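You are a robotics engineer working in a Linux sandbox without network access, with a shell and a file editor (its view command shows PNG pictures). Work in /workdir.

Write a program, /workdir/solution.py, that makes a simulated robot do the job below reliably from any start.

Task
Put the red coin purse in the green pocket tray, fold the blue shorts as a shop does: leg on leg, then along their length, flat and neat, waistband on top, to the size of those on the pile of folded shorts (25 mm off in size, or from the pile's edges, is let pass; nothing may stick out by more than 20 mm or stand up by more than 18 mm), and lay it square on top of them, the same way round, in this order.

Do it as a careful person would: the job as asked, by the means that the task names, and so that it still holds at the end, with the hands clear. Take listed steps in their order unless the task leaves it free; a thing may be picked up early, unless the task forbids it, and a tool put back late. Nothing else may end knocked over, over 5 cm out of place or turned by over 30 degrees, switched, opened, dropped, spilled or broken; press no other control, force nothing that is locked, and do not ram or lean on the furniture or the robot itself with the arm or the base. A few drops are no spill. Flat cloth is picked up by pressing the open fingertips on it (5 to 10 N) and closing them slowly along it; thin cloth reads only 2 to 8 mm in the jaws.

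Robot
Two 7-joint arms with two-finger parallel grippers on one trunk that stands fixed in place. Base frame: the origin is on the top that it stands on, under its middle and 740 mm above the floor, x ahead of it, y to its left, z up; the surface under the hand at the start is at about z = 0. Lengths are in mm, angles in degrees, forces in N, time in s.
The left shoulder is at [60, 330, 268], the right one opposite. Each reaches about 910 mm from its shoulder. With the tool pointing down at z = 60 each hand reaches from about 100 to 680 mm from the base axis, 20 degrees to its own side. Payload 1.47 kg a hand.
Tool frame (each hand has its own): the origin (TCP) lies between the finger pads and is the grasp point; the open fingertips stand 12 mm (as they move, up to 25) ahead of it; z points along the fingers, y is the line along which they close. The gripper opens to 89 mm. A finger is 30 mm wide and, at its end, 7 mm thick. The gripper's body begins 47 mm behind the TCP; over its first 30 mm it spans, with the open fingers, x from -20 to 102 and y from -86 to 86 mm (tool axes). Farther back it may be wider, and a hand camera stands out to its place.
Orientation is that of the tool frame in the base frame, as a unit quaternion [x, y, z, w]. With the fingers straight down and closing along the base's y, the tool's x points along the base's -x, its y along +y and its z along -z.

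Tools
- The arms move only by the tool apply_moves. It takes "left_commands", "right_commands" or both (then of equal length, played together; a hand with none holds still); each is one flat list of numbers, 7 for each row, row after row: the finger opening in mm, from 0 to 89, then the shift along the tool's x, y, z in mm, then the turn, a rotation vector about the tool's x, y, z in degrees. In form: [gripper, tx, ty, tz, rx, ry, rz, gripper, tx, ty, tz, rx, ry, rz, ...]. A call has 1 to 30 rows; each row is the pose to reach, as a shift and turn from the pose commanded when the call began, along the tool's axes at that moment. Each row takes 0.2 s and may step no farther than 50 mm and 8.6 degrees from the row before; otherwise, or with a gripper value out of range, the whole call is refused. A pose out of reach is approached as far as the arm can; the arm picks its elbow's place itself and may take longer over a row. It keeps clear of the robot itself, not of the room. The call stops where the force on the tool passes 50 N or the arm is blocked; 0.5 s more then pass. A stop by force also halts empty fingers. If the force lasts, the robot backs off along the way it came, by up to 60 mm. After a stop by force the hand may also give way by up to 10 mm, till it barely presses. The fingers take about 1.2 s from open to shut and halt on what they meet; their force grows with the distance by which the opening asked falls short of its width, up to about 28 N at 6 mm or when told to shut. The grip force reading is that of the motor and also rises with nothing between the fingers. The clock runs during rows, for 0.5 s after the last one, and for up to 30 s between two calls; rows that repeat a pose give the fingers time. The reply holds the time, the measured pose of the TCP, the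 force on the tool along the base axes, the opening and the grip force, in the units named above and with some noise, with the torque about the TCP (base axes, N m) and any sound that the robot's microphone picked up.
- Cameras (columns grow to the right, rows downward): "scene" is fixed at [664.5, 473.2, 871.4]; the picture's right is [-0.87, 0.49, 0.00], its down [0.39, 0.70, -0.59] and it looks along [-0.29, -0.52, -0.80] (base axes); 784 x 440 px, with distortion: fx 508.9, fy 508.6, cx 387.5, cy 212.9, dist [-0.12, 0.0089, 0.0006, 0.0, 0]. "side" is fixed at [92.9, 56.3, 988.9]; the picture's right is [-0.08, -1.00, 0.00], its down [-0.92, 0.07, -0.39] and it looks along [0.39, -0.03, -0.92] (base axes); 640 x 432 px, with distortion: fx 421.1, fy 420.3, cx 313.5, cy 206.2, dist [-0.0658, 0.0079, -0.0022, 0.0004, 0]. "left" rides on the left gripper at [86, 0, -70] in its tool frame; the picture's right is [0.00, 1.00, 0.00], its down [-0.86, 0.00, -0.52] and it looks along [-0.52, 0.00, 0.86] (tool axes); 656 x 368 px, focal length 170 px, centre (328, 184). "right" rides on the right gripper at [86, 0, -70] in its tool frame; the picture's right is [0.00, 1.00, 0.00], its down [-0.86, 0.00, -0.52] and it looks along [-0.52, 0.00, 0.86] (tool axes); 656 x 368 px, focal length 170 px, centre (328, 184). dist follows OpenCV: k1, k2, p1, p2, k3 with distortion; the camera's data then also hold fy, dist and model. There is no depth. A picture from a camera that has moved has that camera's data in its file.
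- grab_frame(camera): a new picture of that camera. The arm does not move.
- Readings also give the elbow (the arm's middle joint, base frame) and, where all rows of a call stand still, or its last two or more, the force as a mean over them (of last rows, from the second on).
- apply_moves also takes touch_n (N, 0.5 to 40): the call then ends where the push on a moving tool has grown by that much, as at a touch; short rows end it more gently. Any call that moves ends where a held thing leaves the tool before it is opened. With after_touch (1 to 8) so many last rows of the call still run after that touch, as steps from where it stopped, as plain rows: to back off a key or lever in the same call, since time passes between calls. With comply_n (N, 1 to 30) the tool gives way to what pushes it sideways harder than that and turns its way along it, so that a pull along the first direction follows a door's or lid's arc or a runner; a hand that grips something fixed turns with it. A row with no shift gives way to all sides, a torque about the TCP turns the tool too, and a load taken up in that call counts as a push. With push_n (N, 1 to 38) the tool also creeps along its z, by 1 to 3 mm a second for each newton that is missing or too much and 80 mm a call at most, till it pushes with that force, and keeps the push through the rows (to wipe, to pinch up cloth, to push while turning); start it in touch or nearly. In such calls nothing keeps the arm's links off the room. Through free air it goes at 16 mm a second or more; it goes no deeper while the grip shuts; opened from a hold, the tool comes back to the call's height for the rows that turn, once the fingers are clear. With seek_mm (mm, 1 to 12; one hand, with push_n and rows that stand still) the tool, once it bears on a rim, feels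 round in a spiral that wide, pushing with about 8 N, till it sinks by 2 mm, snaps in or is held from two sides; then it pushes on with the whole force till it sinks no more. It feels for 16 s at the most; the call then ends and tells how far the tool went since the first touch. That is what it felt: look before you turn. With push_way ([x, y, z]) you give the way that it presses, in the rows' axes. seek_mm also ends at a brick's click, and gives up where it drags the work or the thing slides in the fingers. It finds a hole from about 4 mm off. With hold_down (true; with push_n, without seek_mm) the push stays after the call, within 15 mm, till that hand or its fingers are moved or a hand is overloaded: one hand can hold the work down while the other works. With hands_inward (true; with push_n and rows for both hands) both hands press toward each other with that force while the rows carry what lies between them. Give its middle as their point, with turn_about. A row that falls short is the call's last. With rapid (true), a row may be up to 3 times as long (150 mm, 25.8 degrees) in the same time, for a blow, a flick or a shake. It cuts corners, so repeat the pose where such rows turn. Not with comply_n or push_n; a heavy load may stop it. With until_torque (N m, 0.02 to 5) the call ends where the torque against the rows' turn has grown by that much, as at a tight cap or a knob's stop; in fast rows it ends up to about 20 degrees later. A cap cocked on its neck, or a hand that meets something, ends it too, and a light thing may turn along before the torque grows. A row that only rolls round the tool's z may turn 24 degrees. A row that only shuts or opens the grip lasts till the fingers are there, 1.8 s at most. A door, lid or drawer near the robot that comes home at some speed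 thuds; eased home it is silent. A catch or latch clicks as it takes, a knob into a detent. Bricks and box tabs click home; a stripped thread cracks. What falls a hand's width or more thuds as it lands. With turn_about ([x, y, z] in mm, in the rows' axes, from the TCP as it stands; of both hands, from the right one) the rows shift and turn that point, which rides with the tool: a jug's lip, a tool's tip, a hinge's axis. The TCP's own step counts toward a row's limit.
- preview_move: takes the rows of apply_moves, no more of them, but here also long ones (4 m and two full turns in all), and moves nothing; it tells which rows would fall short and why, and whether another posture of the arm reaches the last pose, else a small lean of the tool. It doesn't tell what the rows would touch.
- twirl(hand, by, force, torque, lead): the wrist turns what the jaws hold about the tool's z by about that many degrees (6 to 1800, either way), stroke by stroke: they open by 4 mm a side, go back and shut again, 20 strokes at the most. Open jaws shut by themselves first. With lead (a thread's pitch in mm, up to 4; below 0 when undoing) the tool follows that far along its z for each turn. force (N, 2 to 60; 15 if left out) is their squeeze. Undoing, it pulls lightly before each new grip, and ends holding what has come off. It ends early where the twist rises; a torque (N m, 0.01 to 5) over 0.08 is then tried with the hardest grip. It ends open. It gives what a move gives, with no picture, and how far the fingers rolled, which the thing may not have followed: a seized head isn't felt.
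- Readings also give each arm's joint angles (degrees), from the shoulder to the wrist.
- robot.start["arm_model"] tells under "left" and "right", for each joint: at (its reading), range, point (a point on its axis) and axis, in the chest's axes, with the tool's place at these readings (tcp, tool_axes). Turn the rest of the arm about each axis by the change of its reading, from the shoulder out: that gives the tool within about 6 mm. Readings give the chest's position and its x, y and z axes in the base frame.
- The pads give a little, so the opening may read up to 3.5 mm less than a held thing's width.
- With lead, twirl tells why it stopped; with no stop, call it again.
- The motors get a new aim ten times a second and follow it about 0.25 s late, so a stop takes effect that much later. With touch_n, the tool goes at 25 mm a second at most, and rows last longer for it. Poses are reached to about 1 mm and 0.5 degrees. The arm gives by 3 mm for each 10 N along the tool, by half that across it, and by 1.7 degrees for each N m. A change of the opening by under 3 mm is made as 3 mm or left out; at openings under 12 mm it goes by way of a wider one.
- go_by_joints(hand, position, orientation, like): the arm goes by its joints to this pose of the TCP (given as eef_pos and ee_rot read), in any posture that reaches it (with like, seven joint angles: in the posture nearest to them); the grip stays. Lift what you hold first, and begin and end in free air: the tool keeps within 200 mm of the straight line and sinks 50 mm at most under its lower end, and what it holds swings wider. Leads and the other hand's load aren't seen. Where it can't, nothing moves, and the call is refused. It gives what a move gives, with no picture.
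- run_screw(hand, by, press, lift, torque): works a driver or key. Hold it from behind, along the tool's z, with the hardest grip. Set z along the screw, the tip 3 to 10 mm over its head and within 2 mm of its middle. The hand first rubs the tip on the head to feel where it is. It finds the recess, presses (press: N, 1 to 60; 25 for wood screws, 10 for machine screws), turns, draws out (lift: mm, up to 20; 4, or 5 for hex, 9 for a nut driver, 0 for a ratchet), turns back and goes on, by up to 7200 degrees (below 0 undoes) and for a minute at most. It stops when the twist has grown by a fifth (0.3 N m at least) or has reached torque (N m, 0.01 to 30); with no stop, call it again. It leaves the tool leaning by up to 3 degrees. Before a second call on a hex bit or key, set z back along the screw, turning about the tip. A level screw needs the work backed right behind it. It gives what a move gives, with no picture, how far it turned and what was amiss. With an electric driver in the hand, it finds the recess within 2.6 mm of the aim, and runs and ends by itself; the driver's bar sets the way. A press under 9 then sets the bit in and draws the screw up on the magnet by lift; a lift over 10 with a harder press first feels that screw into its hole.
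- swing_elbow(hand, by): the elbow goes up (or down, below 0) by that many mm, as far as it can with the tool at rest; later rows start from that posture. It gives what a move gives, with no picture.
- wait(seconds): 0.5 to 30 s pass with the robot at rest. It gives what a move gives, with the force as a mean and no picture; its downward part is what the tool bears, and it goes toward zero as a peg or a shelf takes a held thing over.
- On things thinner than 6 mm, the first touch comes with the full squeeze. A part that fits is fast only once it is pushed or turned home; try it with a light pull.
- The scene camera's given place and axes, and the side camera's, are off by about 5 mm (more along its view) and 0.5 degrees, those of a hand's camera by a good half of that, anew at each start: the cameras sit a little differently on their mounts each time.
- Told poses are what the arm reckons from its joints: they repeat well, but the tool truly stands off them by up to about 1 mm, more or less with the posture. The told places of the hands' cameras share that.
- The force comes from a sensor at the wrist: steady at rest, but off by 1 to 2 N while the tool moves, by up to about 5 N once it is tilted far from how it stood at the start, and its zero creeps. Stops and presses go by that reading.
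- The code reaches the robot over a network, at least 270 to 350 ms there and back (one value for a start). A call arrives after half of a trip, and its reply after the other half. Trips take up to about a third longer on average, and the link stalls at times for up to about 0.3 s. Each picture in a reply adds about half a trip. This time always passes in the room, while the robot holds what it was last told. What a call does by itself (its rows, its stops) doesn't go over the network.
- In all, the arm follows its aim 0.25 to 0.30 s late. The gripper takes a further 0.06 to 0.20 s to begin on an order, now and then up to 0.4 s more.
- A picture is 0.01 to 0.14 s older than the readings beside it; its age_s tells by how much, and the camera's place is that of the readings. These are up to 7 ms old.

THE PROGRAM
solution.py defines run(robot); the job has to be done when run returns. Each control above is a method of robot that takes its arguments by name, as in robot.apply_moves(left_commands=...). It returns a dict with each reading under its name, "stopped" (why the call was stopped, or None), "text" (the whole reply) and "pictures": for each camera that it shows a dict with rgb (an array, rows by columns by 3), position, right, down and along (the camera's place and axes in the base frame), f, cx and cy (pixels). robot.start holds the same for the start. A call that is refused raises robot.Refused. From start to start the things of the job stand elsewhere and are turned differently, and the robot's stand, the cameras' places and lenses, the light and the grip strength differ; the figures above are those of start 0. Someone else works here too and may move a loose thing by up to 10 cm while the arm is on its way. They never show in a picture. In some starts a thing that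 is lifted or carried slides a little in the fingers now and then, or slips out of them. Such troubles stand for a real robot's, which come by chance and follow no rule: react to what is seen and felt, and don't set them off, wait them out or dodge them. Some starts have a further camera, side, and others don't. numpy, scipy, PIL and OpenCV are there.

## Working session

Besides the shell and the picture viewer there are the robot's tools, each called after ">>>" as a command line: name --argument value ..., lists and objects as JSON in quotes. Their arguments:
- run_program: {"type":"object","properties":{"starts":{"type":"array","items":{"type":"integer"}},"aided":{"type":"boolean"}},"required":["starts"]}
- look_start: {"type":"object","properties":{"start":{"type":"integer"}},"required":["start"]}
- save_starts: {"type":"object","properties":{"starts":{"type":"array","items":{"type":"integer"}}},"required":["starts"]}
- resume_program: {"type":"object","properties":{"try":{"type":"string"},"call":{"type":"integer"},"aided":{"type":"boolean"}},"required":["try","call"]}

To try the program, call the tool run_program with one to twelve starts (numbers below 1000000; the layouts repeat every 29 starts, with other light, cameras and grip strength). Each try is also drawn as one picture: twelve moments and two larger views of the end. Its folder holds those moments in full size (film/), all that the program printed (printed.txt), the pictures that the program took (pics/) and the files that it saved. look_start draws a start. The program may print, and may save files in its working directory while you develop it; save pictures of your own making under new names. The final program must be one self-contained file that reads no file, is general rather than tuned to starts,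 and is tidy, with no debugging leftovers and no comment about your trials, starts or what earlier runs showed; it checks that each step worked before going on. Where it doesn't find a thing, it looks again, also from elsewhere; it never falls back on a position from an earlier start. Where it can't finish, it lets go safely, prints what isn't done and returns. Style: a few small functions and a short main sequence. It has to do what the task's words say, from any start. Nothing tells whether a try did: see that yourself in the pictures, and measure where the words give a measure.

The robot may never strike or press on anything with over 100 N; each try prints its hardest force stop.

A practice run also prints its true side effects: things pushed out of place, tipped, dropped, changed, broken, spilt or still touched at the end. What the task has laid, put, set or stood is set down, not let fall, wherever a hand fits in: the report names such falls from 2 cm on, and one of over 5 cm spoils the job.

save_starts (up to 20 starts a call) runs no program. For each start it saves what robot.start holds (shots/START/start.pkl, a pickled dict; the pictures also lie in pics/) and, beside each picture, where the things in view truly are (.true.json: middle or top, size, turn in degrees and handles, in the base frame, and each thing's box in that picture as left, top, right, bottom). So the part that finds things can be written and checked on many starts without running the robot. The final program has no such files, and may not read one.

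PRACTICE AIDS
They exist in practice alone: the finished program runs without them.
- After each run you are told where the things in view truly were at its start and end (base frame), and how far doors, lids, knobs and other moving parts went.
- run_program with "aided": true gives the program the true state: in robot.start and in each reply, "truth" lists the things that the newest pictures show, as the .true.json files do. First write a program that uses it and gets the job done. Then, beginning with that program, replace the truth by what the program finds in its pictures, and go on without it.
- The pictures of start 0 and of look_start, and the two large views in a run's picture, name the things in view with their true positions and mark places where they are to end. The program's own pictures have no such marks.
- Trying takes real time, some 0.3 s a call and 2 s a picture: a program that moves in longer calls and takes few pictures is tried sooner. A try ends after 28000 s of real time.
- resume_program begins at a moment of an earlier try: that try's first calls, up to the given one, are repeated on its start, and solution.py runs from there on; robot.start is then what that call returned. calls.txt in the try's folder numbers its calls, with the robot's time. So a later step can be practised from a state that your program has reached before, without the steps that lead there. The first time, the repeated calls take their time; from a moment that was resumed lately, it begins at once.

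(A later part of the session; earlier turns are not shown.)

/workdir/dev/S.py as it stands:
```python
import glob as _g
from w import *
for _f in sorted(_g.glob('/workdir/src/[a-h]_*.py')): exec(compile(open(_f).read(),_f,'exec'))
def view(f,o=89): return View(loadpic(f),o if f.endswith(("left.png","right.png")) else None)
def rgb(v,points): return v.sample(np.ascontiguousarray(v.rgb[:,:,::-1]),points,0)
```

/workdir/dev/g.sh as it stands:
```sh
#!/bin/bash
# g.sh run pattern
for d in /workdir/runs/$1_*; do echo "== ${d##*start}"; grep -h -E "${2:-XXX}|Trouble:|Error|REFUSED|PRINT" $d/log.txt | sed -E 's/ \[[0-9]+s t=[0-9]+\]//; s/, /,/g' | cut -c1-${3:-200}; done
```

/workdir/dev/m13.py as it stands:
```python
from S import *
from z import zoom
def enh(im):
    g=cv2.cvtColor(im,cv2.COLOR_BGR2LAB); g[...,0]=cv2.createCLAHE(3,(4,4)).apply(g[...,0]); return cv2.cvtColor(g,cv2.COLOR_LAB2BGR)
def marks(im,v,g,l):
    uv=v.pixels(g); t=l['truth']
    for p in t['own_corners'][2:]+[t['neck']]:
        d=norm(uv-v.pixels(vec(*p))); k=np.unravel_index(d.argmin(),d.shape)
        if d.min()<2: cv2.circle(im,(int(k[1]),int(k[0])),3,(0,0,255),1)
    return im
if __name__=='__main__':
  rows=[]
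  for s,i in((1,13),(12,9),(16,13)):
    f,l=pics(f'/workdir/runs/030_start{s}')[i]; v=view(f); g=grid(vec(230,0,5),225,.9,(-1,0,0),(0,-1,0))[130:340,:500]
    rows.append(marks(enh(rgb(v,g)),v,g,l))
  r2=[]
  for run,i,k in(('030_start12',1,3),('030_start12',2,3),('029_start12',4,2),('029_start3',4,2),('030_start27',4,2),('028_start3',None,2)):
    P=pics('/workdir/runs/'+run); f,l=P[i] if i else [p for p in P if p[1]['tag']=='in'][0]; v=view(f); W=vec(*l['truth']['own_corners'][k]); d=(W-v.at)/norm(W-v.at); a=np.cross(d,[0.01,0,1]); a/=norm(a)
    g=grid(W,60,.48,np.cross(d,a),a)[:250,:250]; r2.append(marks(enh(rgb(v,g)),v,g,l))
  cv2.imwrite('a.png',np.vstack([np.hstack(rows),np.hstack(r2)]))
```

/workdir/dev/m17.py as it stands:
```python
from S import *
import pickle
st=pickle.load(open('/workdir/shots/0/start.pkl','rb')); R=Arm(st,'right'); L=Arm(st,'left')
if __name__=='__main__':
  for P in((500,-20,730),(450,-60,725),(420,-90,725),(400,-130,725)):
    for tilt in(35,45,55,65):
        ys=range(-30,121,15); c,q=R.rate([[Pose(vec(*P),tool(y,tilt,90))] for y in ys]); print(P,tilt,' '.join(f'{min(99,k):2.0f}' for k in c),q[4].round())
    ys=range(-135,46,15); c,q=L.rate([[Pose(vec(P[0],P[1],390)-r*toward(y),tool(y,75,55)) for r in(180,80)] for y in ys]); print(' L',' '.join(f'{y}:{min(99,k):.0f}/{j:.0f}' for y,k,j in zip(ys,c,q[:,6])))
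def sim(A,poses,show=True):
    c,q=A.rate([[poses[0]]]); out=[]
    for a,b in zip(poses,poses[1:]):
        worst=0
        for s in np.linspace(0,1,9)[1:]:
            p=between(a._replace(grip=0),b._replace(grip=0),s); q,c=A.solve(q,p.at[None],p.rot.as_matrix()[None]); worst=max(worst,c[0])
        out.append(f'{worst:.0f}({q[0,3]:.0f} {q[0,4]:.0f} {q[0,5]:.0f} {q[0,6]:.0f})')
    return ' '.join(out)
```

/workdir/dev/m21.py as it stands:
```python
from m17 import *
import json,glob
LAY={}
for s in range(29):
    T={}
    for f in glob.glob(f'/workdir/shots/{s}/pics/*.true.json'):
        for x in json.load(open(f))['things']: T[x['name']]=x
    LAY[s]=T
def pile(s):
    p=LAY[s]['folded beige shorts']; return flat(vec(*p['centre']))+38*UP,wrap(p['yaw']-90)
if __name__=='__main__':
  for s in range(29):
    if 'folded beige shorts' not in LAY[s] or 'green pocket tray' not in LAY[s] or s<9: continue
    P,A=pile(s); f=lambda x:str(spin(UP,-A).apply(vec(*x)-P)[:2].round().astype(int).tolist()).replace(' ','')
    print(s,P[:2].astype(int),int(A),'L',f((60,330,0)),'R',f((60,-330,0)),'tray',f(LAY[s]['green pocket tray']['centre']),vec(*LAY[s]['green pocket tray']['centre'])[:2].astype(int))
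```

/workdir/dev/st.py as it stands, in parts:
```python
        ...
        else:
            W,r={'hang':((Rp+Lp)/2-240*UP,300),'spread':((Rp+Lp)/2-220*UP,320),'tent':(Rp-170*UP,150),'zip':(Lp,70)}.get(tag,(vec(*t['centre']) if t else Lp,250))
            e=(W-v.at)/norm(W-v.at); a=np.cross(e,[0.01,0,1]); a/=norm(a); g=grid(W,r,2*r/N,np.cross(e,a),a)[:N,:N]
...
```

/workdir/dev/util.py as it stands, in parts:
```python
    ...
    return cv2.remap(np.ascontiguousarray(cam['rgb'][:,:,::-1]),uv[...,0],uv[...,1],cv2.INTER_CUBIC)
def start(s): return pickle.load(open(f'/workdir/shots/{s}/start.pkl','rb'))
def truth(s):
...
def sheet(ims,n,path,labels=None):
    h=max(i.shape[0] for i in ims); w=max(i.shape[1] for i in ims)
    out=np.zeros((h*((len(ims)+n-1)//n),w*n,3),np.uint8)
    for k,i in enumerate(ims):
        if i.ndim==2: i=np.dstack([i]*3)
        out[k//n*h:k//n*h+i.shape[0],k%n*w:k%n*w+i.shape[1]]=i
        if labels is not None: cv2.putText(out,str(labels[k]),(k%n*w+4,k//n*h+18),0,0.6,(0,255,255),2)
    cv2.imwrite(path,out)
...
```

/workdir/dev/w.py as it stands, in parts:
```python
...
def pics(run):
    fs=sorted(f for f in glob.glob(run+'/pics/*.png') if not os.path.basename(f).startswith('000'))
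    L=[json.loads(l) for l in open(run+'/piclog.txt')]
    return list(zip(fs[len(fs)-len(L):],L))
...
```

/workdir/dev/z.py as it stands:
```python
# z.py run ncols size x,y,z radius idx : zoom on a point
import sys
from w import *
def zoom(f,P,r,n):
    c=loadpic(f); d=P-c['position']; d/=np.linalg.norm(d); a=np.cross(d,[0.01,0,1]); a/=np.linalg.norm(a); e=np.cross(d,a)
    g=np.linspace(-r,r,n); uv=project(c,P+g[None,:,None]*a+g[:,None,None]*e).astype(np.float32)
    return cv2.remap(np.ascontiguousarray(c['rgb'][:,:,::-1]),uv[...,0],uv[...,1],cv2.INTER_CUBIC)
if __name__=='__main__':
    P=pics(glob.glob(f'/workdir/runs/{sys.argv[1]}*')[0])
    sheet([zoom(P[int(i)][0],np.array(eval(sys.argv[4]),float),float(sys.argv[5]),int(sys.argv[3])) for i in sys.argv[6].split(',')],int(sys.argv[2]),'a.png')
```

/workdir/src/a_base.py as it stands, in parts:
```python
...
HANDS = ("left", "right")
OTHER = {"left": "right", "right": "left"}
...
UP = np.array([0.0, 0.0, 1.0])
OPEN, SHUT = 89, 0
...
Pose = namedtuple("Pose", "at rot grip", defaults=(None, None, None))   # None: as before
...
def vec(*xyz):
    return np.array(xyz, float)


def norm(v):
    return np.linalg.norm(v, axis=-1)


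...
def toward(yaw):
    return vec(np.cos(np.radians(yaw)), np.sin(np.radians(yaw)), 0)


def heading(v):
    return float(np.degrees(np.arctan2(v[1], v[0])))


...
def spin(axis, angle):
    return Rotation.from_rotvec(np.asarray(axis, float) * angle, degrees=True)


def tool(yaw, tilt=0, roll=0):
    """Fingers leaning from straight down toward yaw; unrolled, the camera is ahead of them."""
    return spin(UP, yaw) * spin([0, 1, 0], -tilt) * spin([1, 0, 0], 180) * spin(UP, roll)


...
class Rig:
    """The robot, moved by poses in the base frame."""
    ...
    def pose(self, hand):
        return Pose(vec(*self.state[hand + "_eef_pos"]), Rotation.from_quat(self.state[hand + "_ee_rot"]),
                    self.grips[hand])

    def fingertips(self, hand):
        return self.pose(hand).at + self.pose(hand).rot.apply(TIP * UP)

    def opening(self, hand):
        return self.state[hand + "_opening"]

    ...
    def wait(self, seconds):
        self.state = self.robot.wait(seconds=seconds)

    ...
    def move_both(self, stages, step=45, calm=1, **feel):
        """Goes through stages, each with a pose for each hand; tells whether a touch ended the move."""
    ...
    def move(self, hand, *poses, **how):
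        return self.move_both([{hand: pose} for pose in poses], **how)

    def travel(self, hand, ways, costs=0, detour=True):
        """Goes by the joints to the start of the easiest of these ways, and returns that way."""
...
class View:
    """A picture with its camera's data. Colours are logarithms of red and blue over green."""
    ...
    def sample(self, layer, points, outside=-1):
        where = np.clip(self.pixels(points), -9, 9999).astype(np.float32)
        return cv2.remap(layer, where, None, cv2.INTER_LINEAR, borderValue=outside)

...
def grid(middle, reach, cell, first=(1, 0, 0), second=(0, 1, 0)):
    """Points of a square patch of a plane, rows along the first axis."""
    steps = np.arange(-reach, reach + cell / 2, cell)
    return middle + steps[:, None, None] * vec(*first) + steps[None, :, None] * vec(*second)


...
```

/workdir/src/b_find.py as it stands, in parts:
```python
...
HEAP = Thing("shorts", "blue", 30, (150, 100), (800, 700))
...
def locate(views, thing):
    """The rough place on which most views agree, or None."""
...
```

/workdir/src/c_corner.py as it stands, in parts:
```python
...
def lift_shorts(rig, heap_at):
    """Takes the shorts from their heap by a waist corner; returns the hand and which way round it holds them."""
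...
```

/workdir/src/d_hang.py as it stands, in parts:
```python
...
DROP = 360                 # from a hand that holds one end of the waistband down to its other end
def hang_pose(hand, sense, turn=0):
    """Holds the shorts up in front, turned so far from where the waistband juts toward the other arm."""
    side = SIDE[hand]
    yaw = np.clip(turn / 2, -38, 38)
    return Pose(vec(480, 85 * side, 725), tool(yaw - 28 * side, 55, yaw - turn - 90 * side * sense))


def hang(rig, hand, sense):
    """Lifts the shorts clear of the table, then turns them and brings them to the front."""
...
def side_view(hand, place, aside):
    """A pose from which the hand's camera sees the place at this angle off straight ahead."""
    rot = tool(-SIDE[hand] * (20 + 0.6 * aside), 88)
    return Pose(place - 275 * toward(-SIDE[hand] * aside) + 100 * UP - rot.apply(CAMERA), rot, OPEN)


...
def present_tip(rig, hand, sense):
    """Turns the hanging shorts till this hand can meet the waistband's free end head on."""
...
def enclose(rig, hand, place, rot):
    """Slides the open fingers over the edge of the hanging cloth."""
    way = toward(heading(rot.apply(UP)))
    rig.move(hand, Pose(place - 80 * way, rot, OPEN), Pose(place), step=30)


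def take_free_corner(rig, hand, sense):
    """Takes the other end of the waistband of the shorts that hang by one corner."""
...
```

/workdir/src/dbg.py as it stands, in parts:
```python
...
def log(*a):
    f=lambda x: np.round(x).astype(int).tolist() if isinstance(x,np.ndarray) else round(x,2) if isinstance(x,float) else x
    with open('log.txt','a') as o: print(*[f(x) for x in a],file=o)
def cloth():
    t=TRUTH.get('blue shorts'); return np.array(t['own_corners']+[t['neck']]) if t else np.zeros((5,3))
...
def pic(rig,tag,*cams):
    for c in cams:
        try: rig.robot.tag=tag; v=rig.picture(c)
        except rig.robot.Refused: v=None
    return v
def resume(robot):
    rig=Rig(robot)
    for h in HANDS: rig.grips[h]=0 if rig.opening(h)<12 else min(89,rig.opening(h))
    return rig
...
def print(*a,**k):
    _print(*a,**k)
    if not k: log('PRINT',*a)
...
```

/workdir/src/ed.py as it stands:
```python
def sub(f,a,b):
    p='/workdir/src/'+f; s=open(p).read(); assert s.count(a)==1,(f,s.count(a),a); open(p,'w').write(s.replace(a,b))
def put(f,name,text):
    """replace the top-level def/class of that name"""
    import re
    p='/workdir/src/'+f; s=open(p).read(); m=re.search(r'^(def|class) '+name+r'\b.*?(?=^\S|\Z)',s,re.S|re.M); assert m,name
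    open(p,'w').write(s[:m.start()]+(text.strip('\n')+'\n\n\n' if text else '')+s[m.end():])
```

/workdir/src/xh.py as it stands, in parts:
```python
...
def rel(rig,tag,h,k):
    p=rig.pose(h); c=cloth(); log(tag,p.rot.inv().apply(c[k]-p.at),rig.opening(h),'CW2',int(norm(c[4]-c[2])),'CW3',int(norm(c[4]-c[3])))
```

View /workdir/dev/a.png

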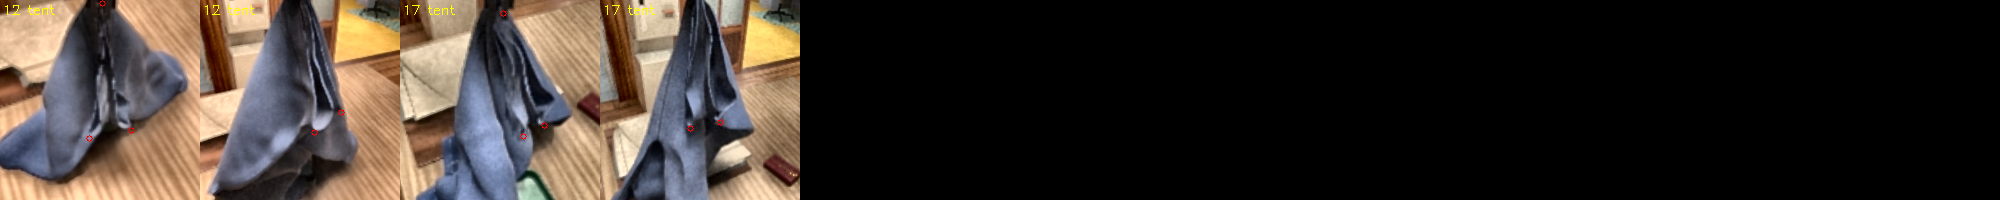

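```bash
cd /workdir/src; cat > x2.py <<'E'
def run(robot):
    rig=resume(robot); yaw=-70; top=vec(400,30,340); u=toward(yaw); P=lambda a,z,g=None:Pose(top+a*u-z*UP,tool(yaw,78),g)
    rig.move("left",P(-230,100,OPEN))
    rig.move("right",Pose(top,tool(yaw)),calm=6)
    for gap,deep in((16,40),(34,40),(70,40),(24,70)):
        rig.move('left',P(-150,150,OPEN)); pic(rig,'tent','left'); t=spin(UP,-yaw).apply(cloth()[2:4]-top)
        rig.move('left',P(-100,120),P(-30,120),P(-30,135,gap),Pose(),Pose(),P(-20,155),step=25); rig.move('left',P(deep,168),step=8); pic(rig,'zip','left')
        p=rig.pose('left'); w=p.rot.inv().apply(cloth()[2:4]-p.at)
        rig.move('left',Pose(grip=0)); pic(rig,'zip','left'); log('WT',gap,deep,t,w,p.rot.inv().apply(cloth()[2:4]-p.at),rig.opening('left'))
        rig.move('left',Pose(grip=OPEN))
E
./mk x2.py
```

```text
(no output)
```

>>> resume_program --try "059_start12" --call 45 --aided true

```text
start 12: the program ran to its end; ended at 164 s after 34 calls; force stops 0; side effects: din shorts is still touched; picture: runs/062_start12/film.png
truly, at the start (base frame, mm): red coin purse middle [381.0, -217.0, 10.0], turned 143.0 degrees; din dish top [463.0, -66.0, 4.0], turned 125.0 degrees; blue shorts middle [375.0, -540.0, 34.0], its own corners (two of the hem, then the upper outer ends) [[389.0, -584.0, 1.0], [496.0, -511.0, 1.0], [442.0, -422.0, 5.0], [302.0, -475.0, 2.0]], the middle of its top edge [429.0, -484.0, 1.0], 18% lying open; green pocket tray middle [463.0, -66.0, 11.0], turned 125.0 degrees; folded beige shorts middle [666.0, -202.0, 30.0], turned 48.0 degrees; folded grey shorts middle [688.0, -206.0, 14.0], turned 46.0 degrees; linen board middle [670.0, -201.0, 3.0], turned 47.0 degrees
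truly, at the end (base frame, mm): din dish top [463.0, -66.0, 4.0], turned 125.0 degrees; blue shorts middle [427.0, -58.0, 91.0], its own corners (two of the hem, then the upper outer ends) [[347.0, -275.0, 9.0], [520.0, -19.0, 2.0], [435.0, 11.0, 159.0], [376.0, -15.0, 147.0]], the middle of its top edge [412.0, -2.0, 207.0], 27% lying open; green pocket tray middle [463.0, -66.0, 11.0], turned 125.0 degrees; folded beige shorts middle [666.0, -202.0, 30.0], turned 48.0 degrees; folded grey shorts middle [688.0, -206.0, 14.0], turned 46.0 degrees; linen board middle [670.0, -201.0, 3.0], turned 47.0 degrees
```

```bash
cd /workdir/dev; ./g.sh '062' "^[A-Z0-9]{2,} |!" ; python3 st.py '062_*' tent,zip 200 6
```

```text
== 12
WT 16 40 [[-81,-13,-165],[-29,-56,-184]] [[-33,-7,-24],[-12,22,25]] [[-33,-8,-23],[-14,16,23]] 4.4
WT 34 40 [[-56,-1,-180],[-8,-57,-188]] [[-31,-11,-21],[-23,21,30]] [[-29,-9,-20],[-14,12,25]] 6.8
WT 70 40 [[-45,7,-181],[-6,-49,-193]] [[-27,-37,-43],[-37,37,-29]] [[-25,-20,-41],[-32,25,-42]] 5.6
WT 24 70 [[-35,27,-180],[-19,-32,-196]] [[-20,-19,-23],[-30,26,-25]] [[-23,-7,-23],[-31,20,-28]] 6.0
```

View /workdir/dev/a.png

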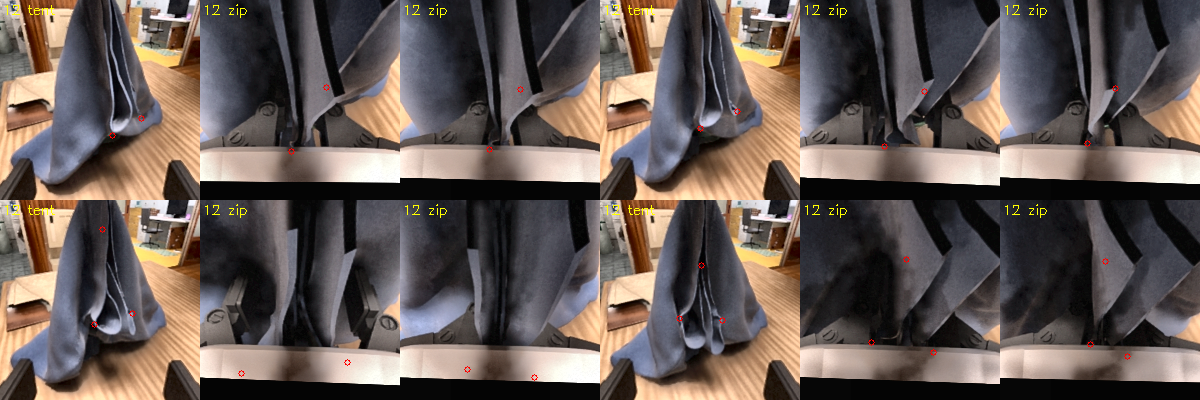

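```bash
cd /workdir/dev; python3 - <<'E'
from m13 import *
for f,l in pics('/workdir/runs/062_start12'): print(l['tag'],np.round(vec(*l['truth']['neck'])-l['right_eef_pos']),l['right_opening'],end=' | ')
print(); print({k:v for k,v in l['truth'].items() if k not in('own_corners',)})
E
cat e21.py | cut -c1-250; python3 - <<'E'
from m21 import *
print(LAY[12]['folded beige shorts'],LAY[12]['folded grey shorts'],LAY[12]['linen board'],LAY[12]['green pocket tray'])
for s in range(29):
    t=LAY[s]; print(s,[vec(*t[k]['centre'])[:2].astype(int).tolist() if k in t else None for k in('green pocket tray','folded beige shorts')],int(pile(s)[1]) if 'folded beige shorts' in t else None,end='; ')
E
```

```text
tent [-6. 11. -2.] 7.5 | zip [ -6.  14. -18.] 7.5 | zip [ -6.  13. -18.] 7.5 | tent [ -5.  11. -13.] 7.2 | zip [ -6.  10. -24.] 7.5 | zip [ -5.   9. -24.] 7.2 | tent [  7. -25. -76.] 7.2 | zip [ 11. -39. -81.] 7.2 | zip [ 10. -37. -82.] 7.2 | tent [  -0.   -4. -117.] 7.2 | zip [  18.  -55. -110.] 7.2 | zip [  18.  -54. -110.] 7.2 | 
{'name': 'blue shorts', 'centre': [429.0, -62.0, 93.0], 'corners': [[270.0, -162.0, 2.0], [371.0, -293.0, 2.0], [582.0, 75.0, 1.0], [533.0, 93.0, 13.0]], 'top_z': 331.0, 'lies_open': 0.25, 'neck': [419.0, -25.0, 225.0]}
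def run(robot):
    b=Bot(robot)
    P=lambda x,y,z:O+u*x+v*y+UP*z
    def look():
        b.do('right',[(b.pose('right')[0]*[1,1,0]+UP*150,None),eye(P(60,-110,170),P(20,110,0))]); b.pic('right'); see(b); rel(b)
    way(b,low(-188,32)); release(b)
    b.joints('right',*eye(P(60,-110,190),P(20,110,0))); look()
    R=tool(A+90,0)
    pinch(b,'right',P(72,130,0),R,60,70)
    p=b.pose('right')[0]
    b.do('right',[(p+UP*8,),(p+UP*8+u*52,),(p+UP*4+u*52,),(None,None,40),(p+UP*60+u*58,)],step=10); look()
    W=[]
    for x,y,a in[(112,y,0) for y in(25,50,125,150,205,230)]+[(112-k*.95,250-k*.3,107) for k in(25,50,125,150,200)]:
        W+=[(P(x,y,75),tool(A+a,0),44),(P(x,y,31),),(None,),(P(x,y,75),)]
    b.do('right',W)
    look()
{'name': 'folded beige shorts', 'centre': [666.0, -202.0, 30.0], 'size': [317.0, 278.0, 16.0], 'yaw': 48.0, 'tilt': 0, 'foot_top_z': [22.0, 38.0], 'box': [212, 164, 335, 270]} {'name': 'folded grey shorts', 'centre': [688.0, -206.0, 14.0], 'size': [317.0, 278.0, 16.0], 'yaw': 46.0, 'tilt': 0, 'foot_top_z': [3.0, 24.0], 'box': [266, 164, 333, 243]} {'name': 'linen board', 'centre': [670.0, -201.0, 3.0], 'size': [310.0, 310.0, 6.0], 'yaw': 47.0, 'tilt': 0, 'foot_top_z': [0.0, 6.0], 'box': [265, 157, 359, 269]} {'name': 'green pocket tray', 'centre': [463.0, -66.0, 11.0], 'size': [110.0, 140.0, 22.0], 'yaw': 125.0, 'tilt': 0, 'foot_top_z': [0.0, 22.0], 'box': [298, 127, 366, 194]}
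0 [[364, 203], [619, 225]] 1; 1 [[370, 121], [517, -83]] -46; 2 [[438, 50], [599, -144]] -40; 3 [[454, -200], [655, -358]] -47; 4 [[521, -79], [664, -282]] -41; 5 [[370, 157], [619, 233]] 0; 6 [[374, -154], [582, -308]] -43; 7 [[422, -88], [586, -278]] -45; 8 [[415, -25], [635, -178]] -45; 9 [[370, -146], None] None; 10 [[441, -101], [632, -239]] -43; 11 [[377, -142], [580, -292]] -41; 12 [[463, -66], [666, -202]] -42; 13 [[471, -53], [655, -219]] -44; 14 [[382, 175], [617, 209]] 1; 15 [[392, -136], [562, -313]] -45; 16 [[238, 429], [422, 592]] 49; 17 [[370, 65], [519, -139]] -42; 18 [[373, 196], [625, 218]] 2; 19 [[383, -159], [571, -310]] -44; 20 [[377, -142], [596, -276]] -47; 21 [[498, -175], [653, -359]] -41; 22 [[429, -101], None] None; 23 [[383, 177], [617, 227]] 2; 24 [[411, -134], [600, -291]] -42; 25 [[471, -113], None] None; 26 [[437, -25], [582, -220]] -44; 27 [[468, -261], [502, -516]] -91; 28 [[475, -46], [636, -254]] -43; 
```

```bash
cd /workdir/src; mkdir -p old; cp e_band.py old/e_band_K.py; cp d_hang.py old/d_hang_K.py; cp x5.py old/x5_K.py
cat > e_band.py <<'E'
# ---------------------------------------------------------------- leg on leg

PEAK = Pose(vec(480, -30, 640), tool(0, 60))     # where the right hand holds the waistband's middle


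def hand_over(rig, sense):
    """Passes the hanging shorts from the right hand to the left."""
    take_free_corner(rig, "left", sense)
    rig.move_both([{"left": Pose(vec(470, 150, 600), tool(-45, 55, 45)), "right": Pose(vec(480, -150, 680))},
                   {"left": hang_pose("left", -1), "right": Pose(vec(440, -90, 460))}], calm=8)
    rig.move("right", Pose(grip=60), Pose(vec(360, -200, 480), grip=OPEN))


def take_middle(rig, sense):
    """Takes the middle of the waistband that hangs from the left hand."""
    rig.travel("right", [[side_view("right", hang_pose("left", 1).at - DROP * UP, a) for a in (102, 120)]])
    tip, yaw = present_tip(rig, "right", sense)
    band = rig.fingertips("left") - tip
    place, rot = tip + 174 * band / norm(band) + 6 * toward(yaw), tool(yaw, 70)
    rig.move("right", Pose(place - 140 * toward((yaw + heading(tip - rig.pose("right").at)) / 2)))
    rig.move("right", Pose(place - 80 * toward(yaw), rot)); pic(rig,'cpre','right')
    enclose(rig, "right", place, rot); pic(rig,'cin','right')
    rig.move("right", Pose(grip=SHUT)); pic(rig,'cshut','right'); rel(rig,'CGRIP','right',4)


def fold_over(rig):
    """Lays the left hand's half over the right hand's finger and lets it hang."""
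    rig.move_both([{"right": Pose(vec(465, 0, 600), tool(25, 62)), "left": Pose(vec(430, 125, 690))},
                   {"right": PEAK, "left": Pose(PEAK.at + vec(-35, 135, -60), tool(-45, 70, 45))}], calm=8)
    rig.move("left", Pose(grip=60), Pose(PEAK.at + vec(-130, 170, -80), grip=OPEN))


def join_ends(rig):
    """Takes both ends of the waistband, with their edges against the palm."""
    P=lambda a,z,g=None:Pose(PEAK.at+vec(a,8,-z),tool(0,84),g)
    rig.move("left", P(-170,150)); rig.wait(3); pic(rig,'tent','left'); log('TENT',cloth()[2:]-PEAK.at,rig.opening('right'))
    rig.move("left", P(-90,115), P(-25,115), P(-15,150), P(20,155), step=15); pic(rig,'zip','left')
    rig.move("left", Pose(grip=SHUT))


E
sed -i '/^SPOT = /d' d_hang.py
cat > x5.py <<'E'
def run(robot):
    rig=Rig(robot)
    views=[View(p,rig.opening(n) if n in HANDS else None) for n,p in robot.start['pictures'].items()]
    h,sense=lift_shorts(rig,locate(views,HEAP)); o=OTHER[h]
    rig.travel(o,[[side_view(o,hang_pose(h,1).at-DROP*UP,a) for a in(102,120)]])
    hang(rig,h,sense)
    if h=='right': hand_over(rig,sense); sense=-1
    take_middle(rig,sense); rel(rig,'HOLD','left',2)
    fold_over(rig)
    join_ends(rig); pic(rig,'zip','left'); p=rig.pose('left'); log('WTOOL',p.rot.inv().apply(cloth()[2:]-p.at),rig.opening('left'))
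    C=vec(450,-90,600); r=tool(0,40,90)
    rig.move_both([{'right':Pose(vec(470,-60,620),tool(0,55,45)),'left':Pose(vec(470,-60,620)+tool(0,55,45).apply([-160,0,40]),tool(0,55,45))},{'right':Pose(C,r),'left':Pose(C+r.apply([-163,0,40]),r)}],calm=6)
    pic(rig,'hang','scene'); log('REL',cloth()-rig.pose('right').at)
E
./mk x5.py; cd ../dev; python3 - <<'E'
from m17 import *
P=lambda a,z,g=None:Pose(PEAK.at+vec(a,8,-z),tool(0,84),g); C=vec(450,-90,600); r=tool(0,40,90); r1=tool(0,55,45)
print(sim(L,[Pose(vec(450,30,360),tool(-58,65)),Pose(vec(470,150,600),tool(-45,55,45)),hang_pose('left',-1),Pose(vec(430,125,690),hang_pose('left',-1).rot),Pose(PEAK.at+vec(-35,135,-60),tool(-45,70,45)),Pose(PEAK.at+vec(-130,170,-80),tool(-45,70,45)),P(-170,150),P(20,155),Pose(vec(470,-60,620)+r1.apply([-160,0,40]),r1),Pose(C+r.apply([-163,0,40]),r)]))
h=hang_pose('right',1)
print(sim(R,[h,h._replace(at=vec(440,-90,460)),h._replace(at=vec(360,-200,480))]))
print(sim(R,[Pose(vec(450,40,530),tool(58,70)),Pose(vec(465,0,600),tool(25,62)),PEAK,Pose(vec(470,-60,620),r1),Pose(C,r)]))
E
```

```text
1(110 -16 51 -52) 1(73 -21 68 -77) 1(91 -34 68 -68) 2(129 -33 26 -35) 1(142 -38 37 -27) 59(131 -77 75 104) 39(120 -93 51 108) 3(119 -43 55 19) 2(90 -25 74 -47)
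0(140 13 25 85) 1(147 20 46 70)
2(110 9 33 8) 2(90 -21 56 42) 2(95 -9 58 78) 1(87 -1 75 116)
```

```bash
cd /workdir/src; python3 - <<'E'
from ed import *
sub('e_band.py','PEAK = Pose(vec(480, -30, 640), tool(0, 60)) ','PEAK = Pose(vec(510, -20, 640), tool(-20, 60))')
sub('e_band.py','Pose(PEAK.at+vec(a,8,-z),tool(0,84),g)','Pose(PEAK.at+spin(UP,-20).apply([a,8,-z]),tool(-20,84),g)')
sub('e_band.py',"cloth()[2:]-PEAK.at,","spin(UP,20).apply(cloth()[2:]-PEAK.at),")
sub('e_band.py','vec(-35, 135, -60), tool(-45, 70, 45)','vec(5, 140, -60), tool(-55, 70, 45)')
sub('e_band.py','vec(-130, 170, -80)','vec(-75, 200, -80)')
sub('x5.py',"tool(0,55,45))},","tool(-10,55,45))},")
s=open('x5.py').read().replace('tool(0,55,45)','tool(-10,55,45)'); open('x5.py','w').write(s)
E
./mk x5.py; cd ../dev; python3 - <<'E'
from m17 import *
P=lambda a,z,g=None:Pose(PEAK.at+spin(UP,-20).apply([a,8,-z]),tool(-20,84),g)
print(sim(L,[hang_pose('left',-1),Pose(PEAK.at+vec(5,140,-60),tool(-55,70,45)),Pose(PEAK.at+vec(-75,200,-80),tool(-55,70,45)),P(-170,150),P(20,155)]))
print(sim(R,[Pose(vec(450,40,530),tool(58,70)),Pose(vec(465,0,600),tool(25,62)),PEAK]))
E
```

```text
1(116 41 35 -103) 1(131 34 39 -99) 3(158 6 -2 28) 4(132 -7 -20 39)
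2(110 9 33 8) 4(63 -73 98 70)
```

>>> run_program --starts '[12,0,17,16]' --aided true

```text
start 12: the program ran to its end; ended at 253 s after 127 calls; force stops 0; side effects: din shorts is still touched; picture: runs/063_start12/film.png
truly, at the start (base frame, mm): red coin purse middle [381.0, -217.0, 10.0], turned 143.0 degrees; din dish top [463.0, -66.0, 4.0], turned 125.0 degrees; blue shorts middle [375.0, -540.0, 34.0], its own corners (two of the hem, then the upper outer ends) [[389.0, -584.0, 1.0], [496.0, -511.0, 1.0], [442.0, -422.0, 5.0], [302.0, -475.0, 2.0]], the middle of its top edge [429.0, -484.0, 1.0], 18% lying open; green pocket tray middle [463.0, -66.0, 11.0], turned 125.0 degrees; folded beige shorts middle [666.0, -202.0, 30.0], turned 48.0 degrees; folded grey shorts middle [688.0, -206.0, 14.0], turned 46.0 degrees; linen board middle [670.0, -201.0, 3.0], turned 47.0 degrees
truly, at the end (base frame, mm): red coin purse middle [381.0, -217.0, 10.0], turned 143.0 degrees; din dish top [463.0, -66.0, 4.0], turned 125.0 degrees; blue shorts middle [474.0, 43.0, 498.0], its own corners (two of the hem, then the upper outer ends) [[382.0, 110.0, 279.0], [530.0, 174.0, 338.0], [530.0, -71.0, 476.0], [429.0, 89.0, 579.0]], the middle of its top edge [448.0, -90.0, 605.0], 16% lying open

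start 0: the program ran to its end; ended at 35 s after 15 calls; force stops 0; side effects: din shorts is still touched; picture: runs/063_start0/film.png
truly, at the start (base frame, mm): red coin purse middle [443.0, -11.0, 10.0], turned 171.0 degrees; din dish top [364.0, 203.0, 4.0], turned 165.0 degrees; blue shorts middle [676.0, -215.0, 34.0], its own corners (two of the hem, then the upper outer ends) [[723.0, -214.0, 1.0], [683.0, -90.0, 1.0], [582.0, -116.0, 5.0], [592.0, -266.0, 2.0]], the middle of its top edge [638.0, -146.0, 1.0], 18% lying open; green pocket tray middle [364.0, 203.0, 11.0], turned 165.0 degrees; folded beige shorts middle [619.0, 225.0, 30.0], turned 91.0 degrees; folded grey shorts middle [638.0, 239.0, 14.0], turned 88.0 degrees; linen board middle [621.0, 229.0, 3.0], turned 90.0 degrees
truly, at the end (base frame, mm): red coin purse middle [443.0, -11.0, 10.0], turned 171.0 degrees; din dish top [364.0, 203.0, 4.0], turned 165.0 degrees; blue shorts middle [635.0, -232.0, 130.0], its own corners (two of the hem, then the upper outer ends) [[608.0, -281.0, 1.0], [686.0, -86.0, 2.0], [512.0, -182.0, 63.0], [595.0, -252.0, 430.0]], the middle of its top edge [552.0, -230.0, 242.0], 15% lying open; folded beige shorts middle [619.0, 225.0, 30.0], turned 91.0 degrees; folded grey shorts middle [638.0, 239.0, 14.0], turned 88.0 degrees; linen board middle [621.0, 229.0, 3.0], turned 90.0 degrees; green pocket tray middle [364.0, 203.0, 11.0], turned 165.0 degrees

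start 17: the program ran to its end; ended at 256 s after 127 calls; force stops 0; side effects: din shorts is still touched; picture: runs/063_start17/film.png
truly, at the start (base frame, mm): red coin purse middle [237.0, -163.0, 10.0], turned 149.0 degrees; din dish top [370.0, 65.0, 4.0], turned 125.0 degrees; blue shorts middle [262.0, -485.0, 34.0], its own corners (two of the hem, then the upper outer ends) [[292.0, -520.0, 1.0], [362.0, -411.0, 1.0], [278.0, -350.0, 5.0], [169.0, -453.0, 2.0]], the middle of its top edge [291.0, -412.0, 1.0], 18% lying open; folded beige shorts middle [519.0, -139.0, 30.0], turned 48.0 degrees; green pocket tray middle [370.0, 65.0, 11.0], turned 125.0 degrees; folded grey shorts middle [541.0, -143.0, 14.0], turned 45.0 degrees; linen board middle [524.0, -138.0, 3.0], turned 46.0 degrees
truly, at the end (base frame, mm): red coin purse middle [237.0, -163.0, 10.0], turned 149.0 degrees; din dish top [370.0, 65.0, 4.0], turned 125.0 degrees; blue shorts middle [477.0, 39.0, 508.0], its own corners (two of the hem, then the upper outer ends) [[443.0, 92.0, 574.0], [533.0, 138.0, 247.0], [397.0, 78.0, 402.0], [488.0, 84.0, 502.0]], the middle of its top edge [493.0, 93.0, 468.0], 13% lying open

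start 16: the program ran to its end; ended at 129 s after 60 calls; force stops 0; side effects: din shorts is still touched; picture: runs/063_start16/film.png
truly, at the start (base frame, mm): red coin purse middle [479.0, 297.0, 10.0], turned -145.0 degrees; din dish top [238.0, 429.0, 4.0], turned -135.0 degrees; blue shorts middle [772.0, 303.0, 34.0], its own corners (two of the hem, then the upper outer ends) [[809.0, 332.0, 1.0], [702.0, 406.0, 1.0], [638.0, 324.0, 5.0], [737.0, 212.0, 2.0]], the middle of its top edge [701.0, 334.0, 1.0], 18% lying open; folded beige shorts middle [422.0, 592.0, 30.0], turned 139.0 degrees; folded grey shorts middle [425.0, 613.0, 14.0], turned 136.0 degrees; linen board middle [420.0, 596.0, 3.0], turned 137.0 degrees; green pocket tray middle [238.0, 429.0, 11.0], turned -135.0 degrees
truly, at the end (base frame, mm): red coin purse middle [479.0, 297.0, 10.0], turned -145.0 degrees; din dish top [238.0, 429.0, 4.0], turned -135.0 degrees; blue shorts middle [474.0, 58.0, 504.0], its own corners (two of the hem, then the upper outer ends) [[462.0, 172.0, 357.0], [379.0, 128.0, 276.0], [466.0, 84.0, 599.0], [553.0, 21.0, 569.0]], the middle of its top edge [439.0, -84.0, 610.0], 16% lying open
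```

```bash
cd /workdir/dev; sed -i "s/'zip':(Lp,70)}/'zip':(Lp,70),'cpre':(vec(*t['neck']) if t else Rp,110),'cin':(Rp,70),'cshut':(Rp,70)}/" st.py; ./g.sh 063 "^[A-Z0-9]{2,} |!" ; python3 st.py '063_*' cpre,cin,cshut,tent,zip,hang 190 7
```

```text
== 0
#15 hang REFUSED it found no way there; nothing moved right [516,-267,725] [-5,-18,8,77,6,66,28]
CRASH Traceback (most recent call last):
<run_path>.Trouble: the right arm found no way
== 12
UP 66.48 -15.05
EST -54.52 [-9,13,-2]
TURN False 60.0
EST 1.81 [97,21,389]
TURN 1.81 107.76
TURN False -60.0
EST 12.94 [128,15,327]
TURN 12.94 -21.7
EST 29.93 [137,22,319]
TURN 29.93 2.16
EST 40.51 [136,26,308]
CGRIP [2,-2,-8] 6.8 CW2 159 CW3 186
HOLD [-26,-7,-2] 3.2 CW2 159 CW3 186
TENT [[-5,86,-94],[-78,-8,-169],[-4,2,6]] 6.8
WTOOL [[59,-78,-30],[-28,26,-36],[157,6,-41]] 9.2
REL [[-60,180,-322],[80,252,-264],[79,12,-124],[-21,172,-21],[-2,-6,5]]
== 16
UP -20.95 -10.49
EST 21.73 [-7,6,-7]
TURN 21.73 30.83
EST 52.34 [-3,13,-10]
CGRIP [0,0,-12] 3.9 CW2 190 CW3 190
HOLD [18,-342,172] 2.0 CW2 190 CW3 190
TENT [[-66,41,-171],[-6,90,-122],[-12,-2,8]] 3.9
WTOOL [[-21,-17,-34],[25,-65,-23],[157,11,-48]] 11.3
REL [[14,257,-243],[-70,210,-324],[18,168,-1],[104,105,-30],[-10,0,10]]
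== 17
UP -126.9 -105.7
EST -127.14 [5,13,-3]
TURN -127.14 58.77
EST -77.08 [-4,0,0]
EST 112.12 [77,-2,357]
TURN 112.12 -46.0
EST 91.01 [61,-6,376]
TURN 91.01 -62.0
EST 94.2 [63,-11,378]
TURN 94.2 -62.0
EST 82.16 [59,-5,383]
TURN 82.16 -62.0
EST 78.16 [61,-3,382]
CGRIP [54,-85,15] 7.9 CW2 185 CW3 189
HOLD [-25,2,-8] 6.3 CW2 185 CW3 189
TENT [[-1,-23,-370],[67,-13,-194],[94,44,-222]] 7.6
WTOOL [[-214,44,10],[-31,12,64],[-56,-26,90]] 6.9
REL [[-5,175,-26],[86,223,-353],[-53,161,-197],[40,167,-98],[45,176,-132]]
```

View /workdir/dev/a.png

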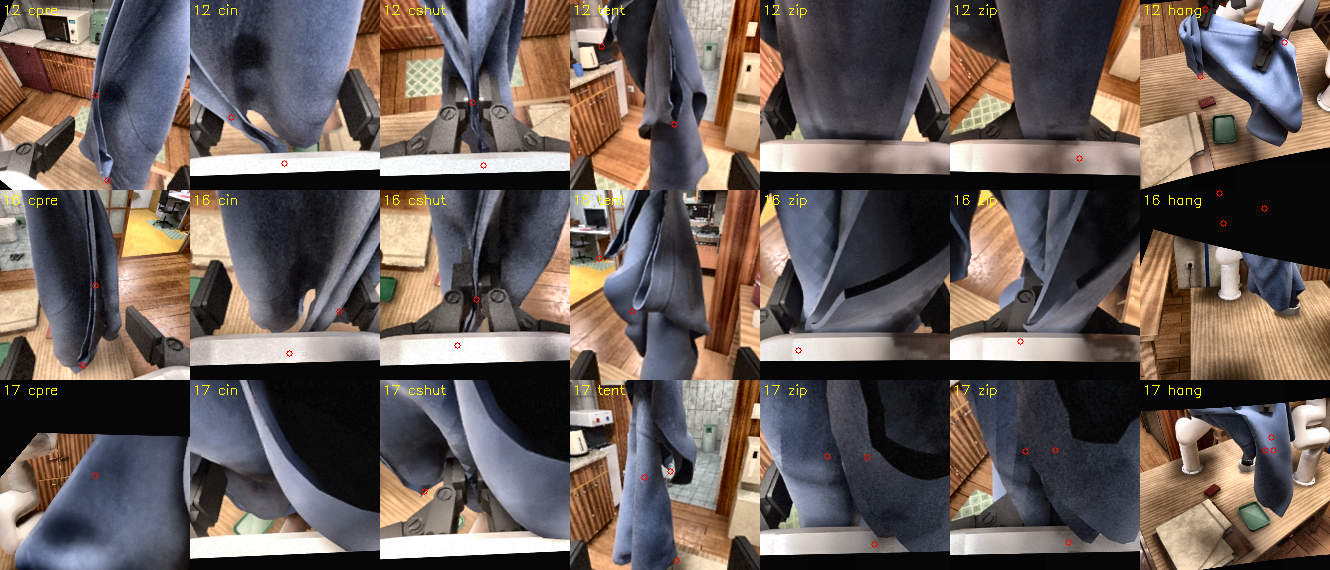

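```bash
cd /workdir/src; cp e_band.py old/e_band_M.py; cp old/e_band_K.py e_band.py; cp old/d_hang_K.py d_hang.py; cp old/x5_K.py x5.py; cd ../dev; cat > m27.py <<'E'
from m21 import *
ims=[]
for s in(1,17,2,8,12,9,19,3,27,0):
    st=pickle.load(open(f'/workdir/shots/{s}/start.pkl','rb')); g=grid(vec(350,0,0),650,5,(-1,0,0),(0,-1,0))[20:-20]
    im=np.zeros(g.shape,np.uint8)
    for n in('right','left','scene','side'):
        if n in st['pictures']:
            v=View(st['pictures'][n],89 if n in HANDS else None); m=v.sample(v.sight,g)>.5; im[m]=rgb(v,g)[m]
    for p in((0,0),(60,330),(60,-330),(200,0),(200,190),(200,-190)): cv2.circle(im,(int(130-p[1]/5),int(110-(p[0]-350)/5)),3,(0,0,255),-1)
    ims.append(cv2.putText(im,str(s),(2,14),0,.5,(0,255,255)))
sheet(ims,5,'a.png')
E
python3 m27.py
```

```text
(no output)
```

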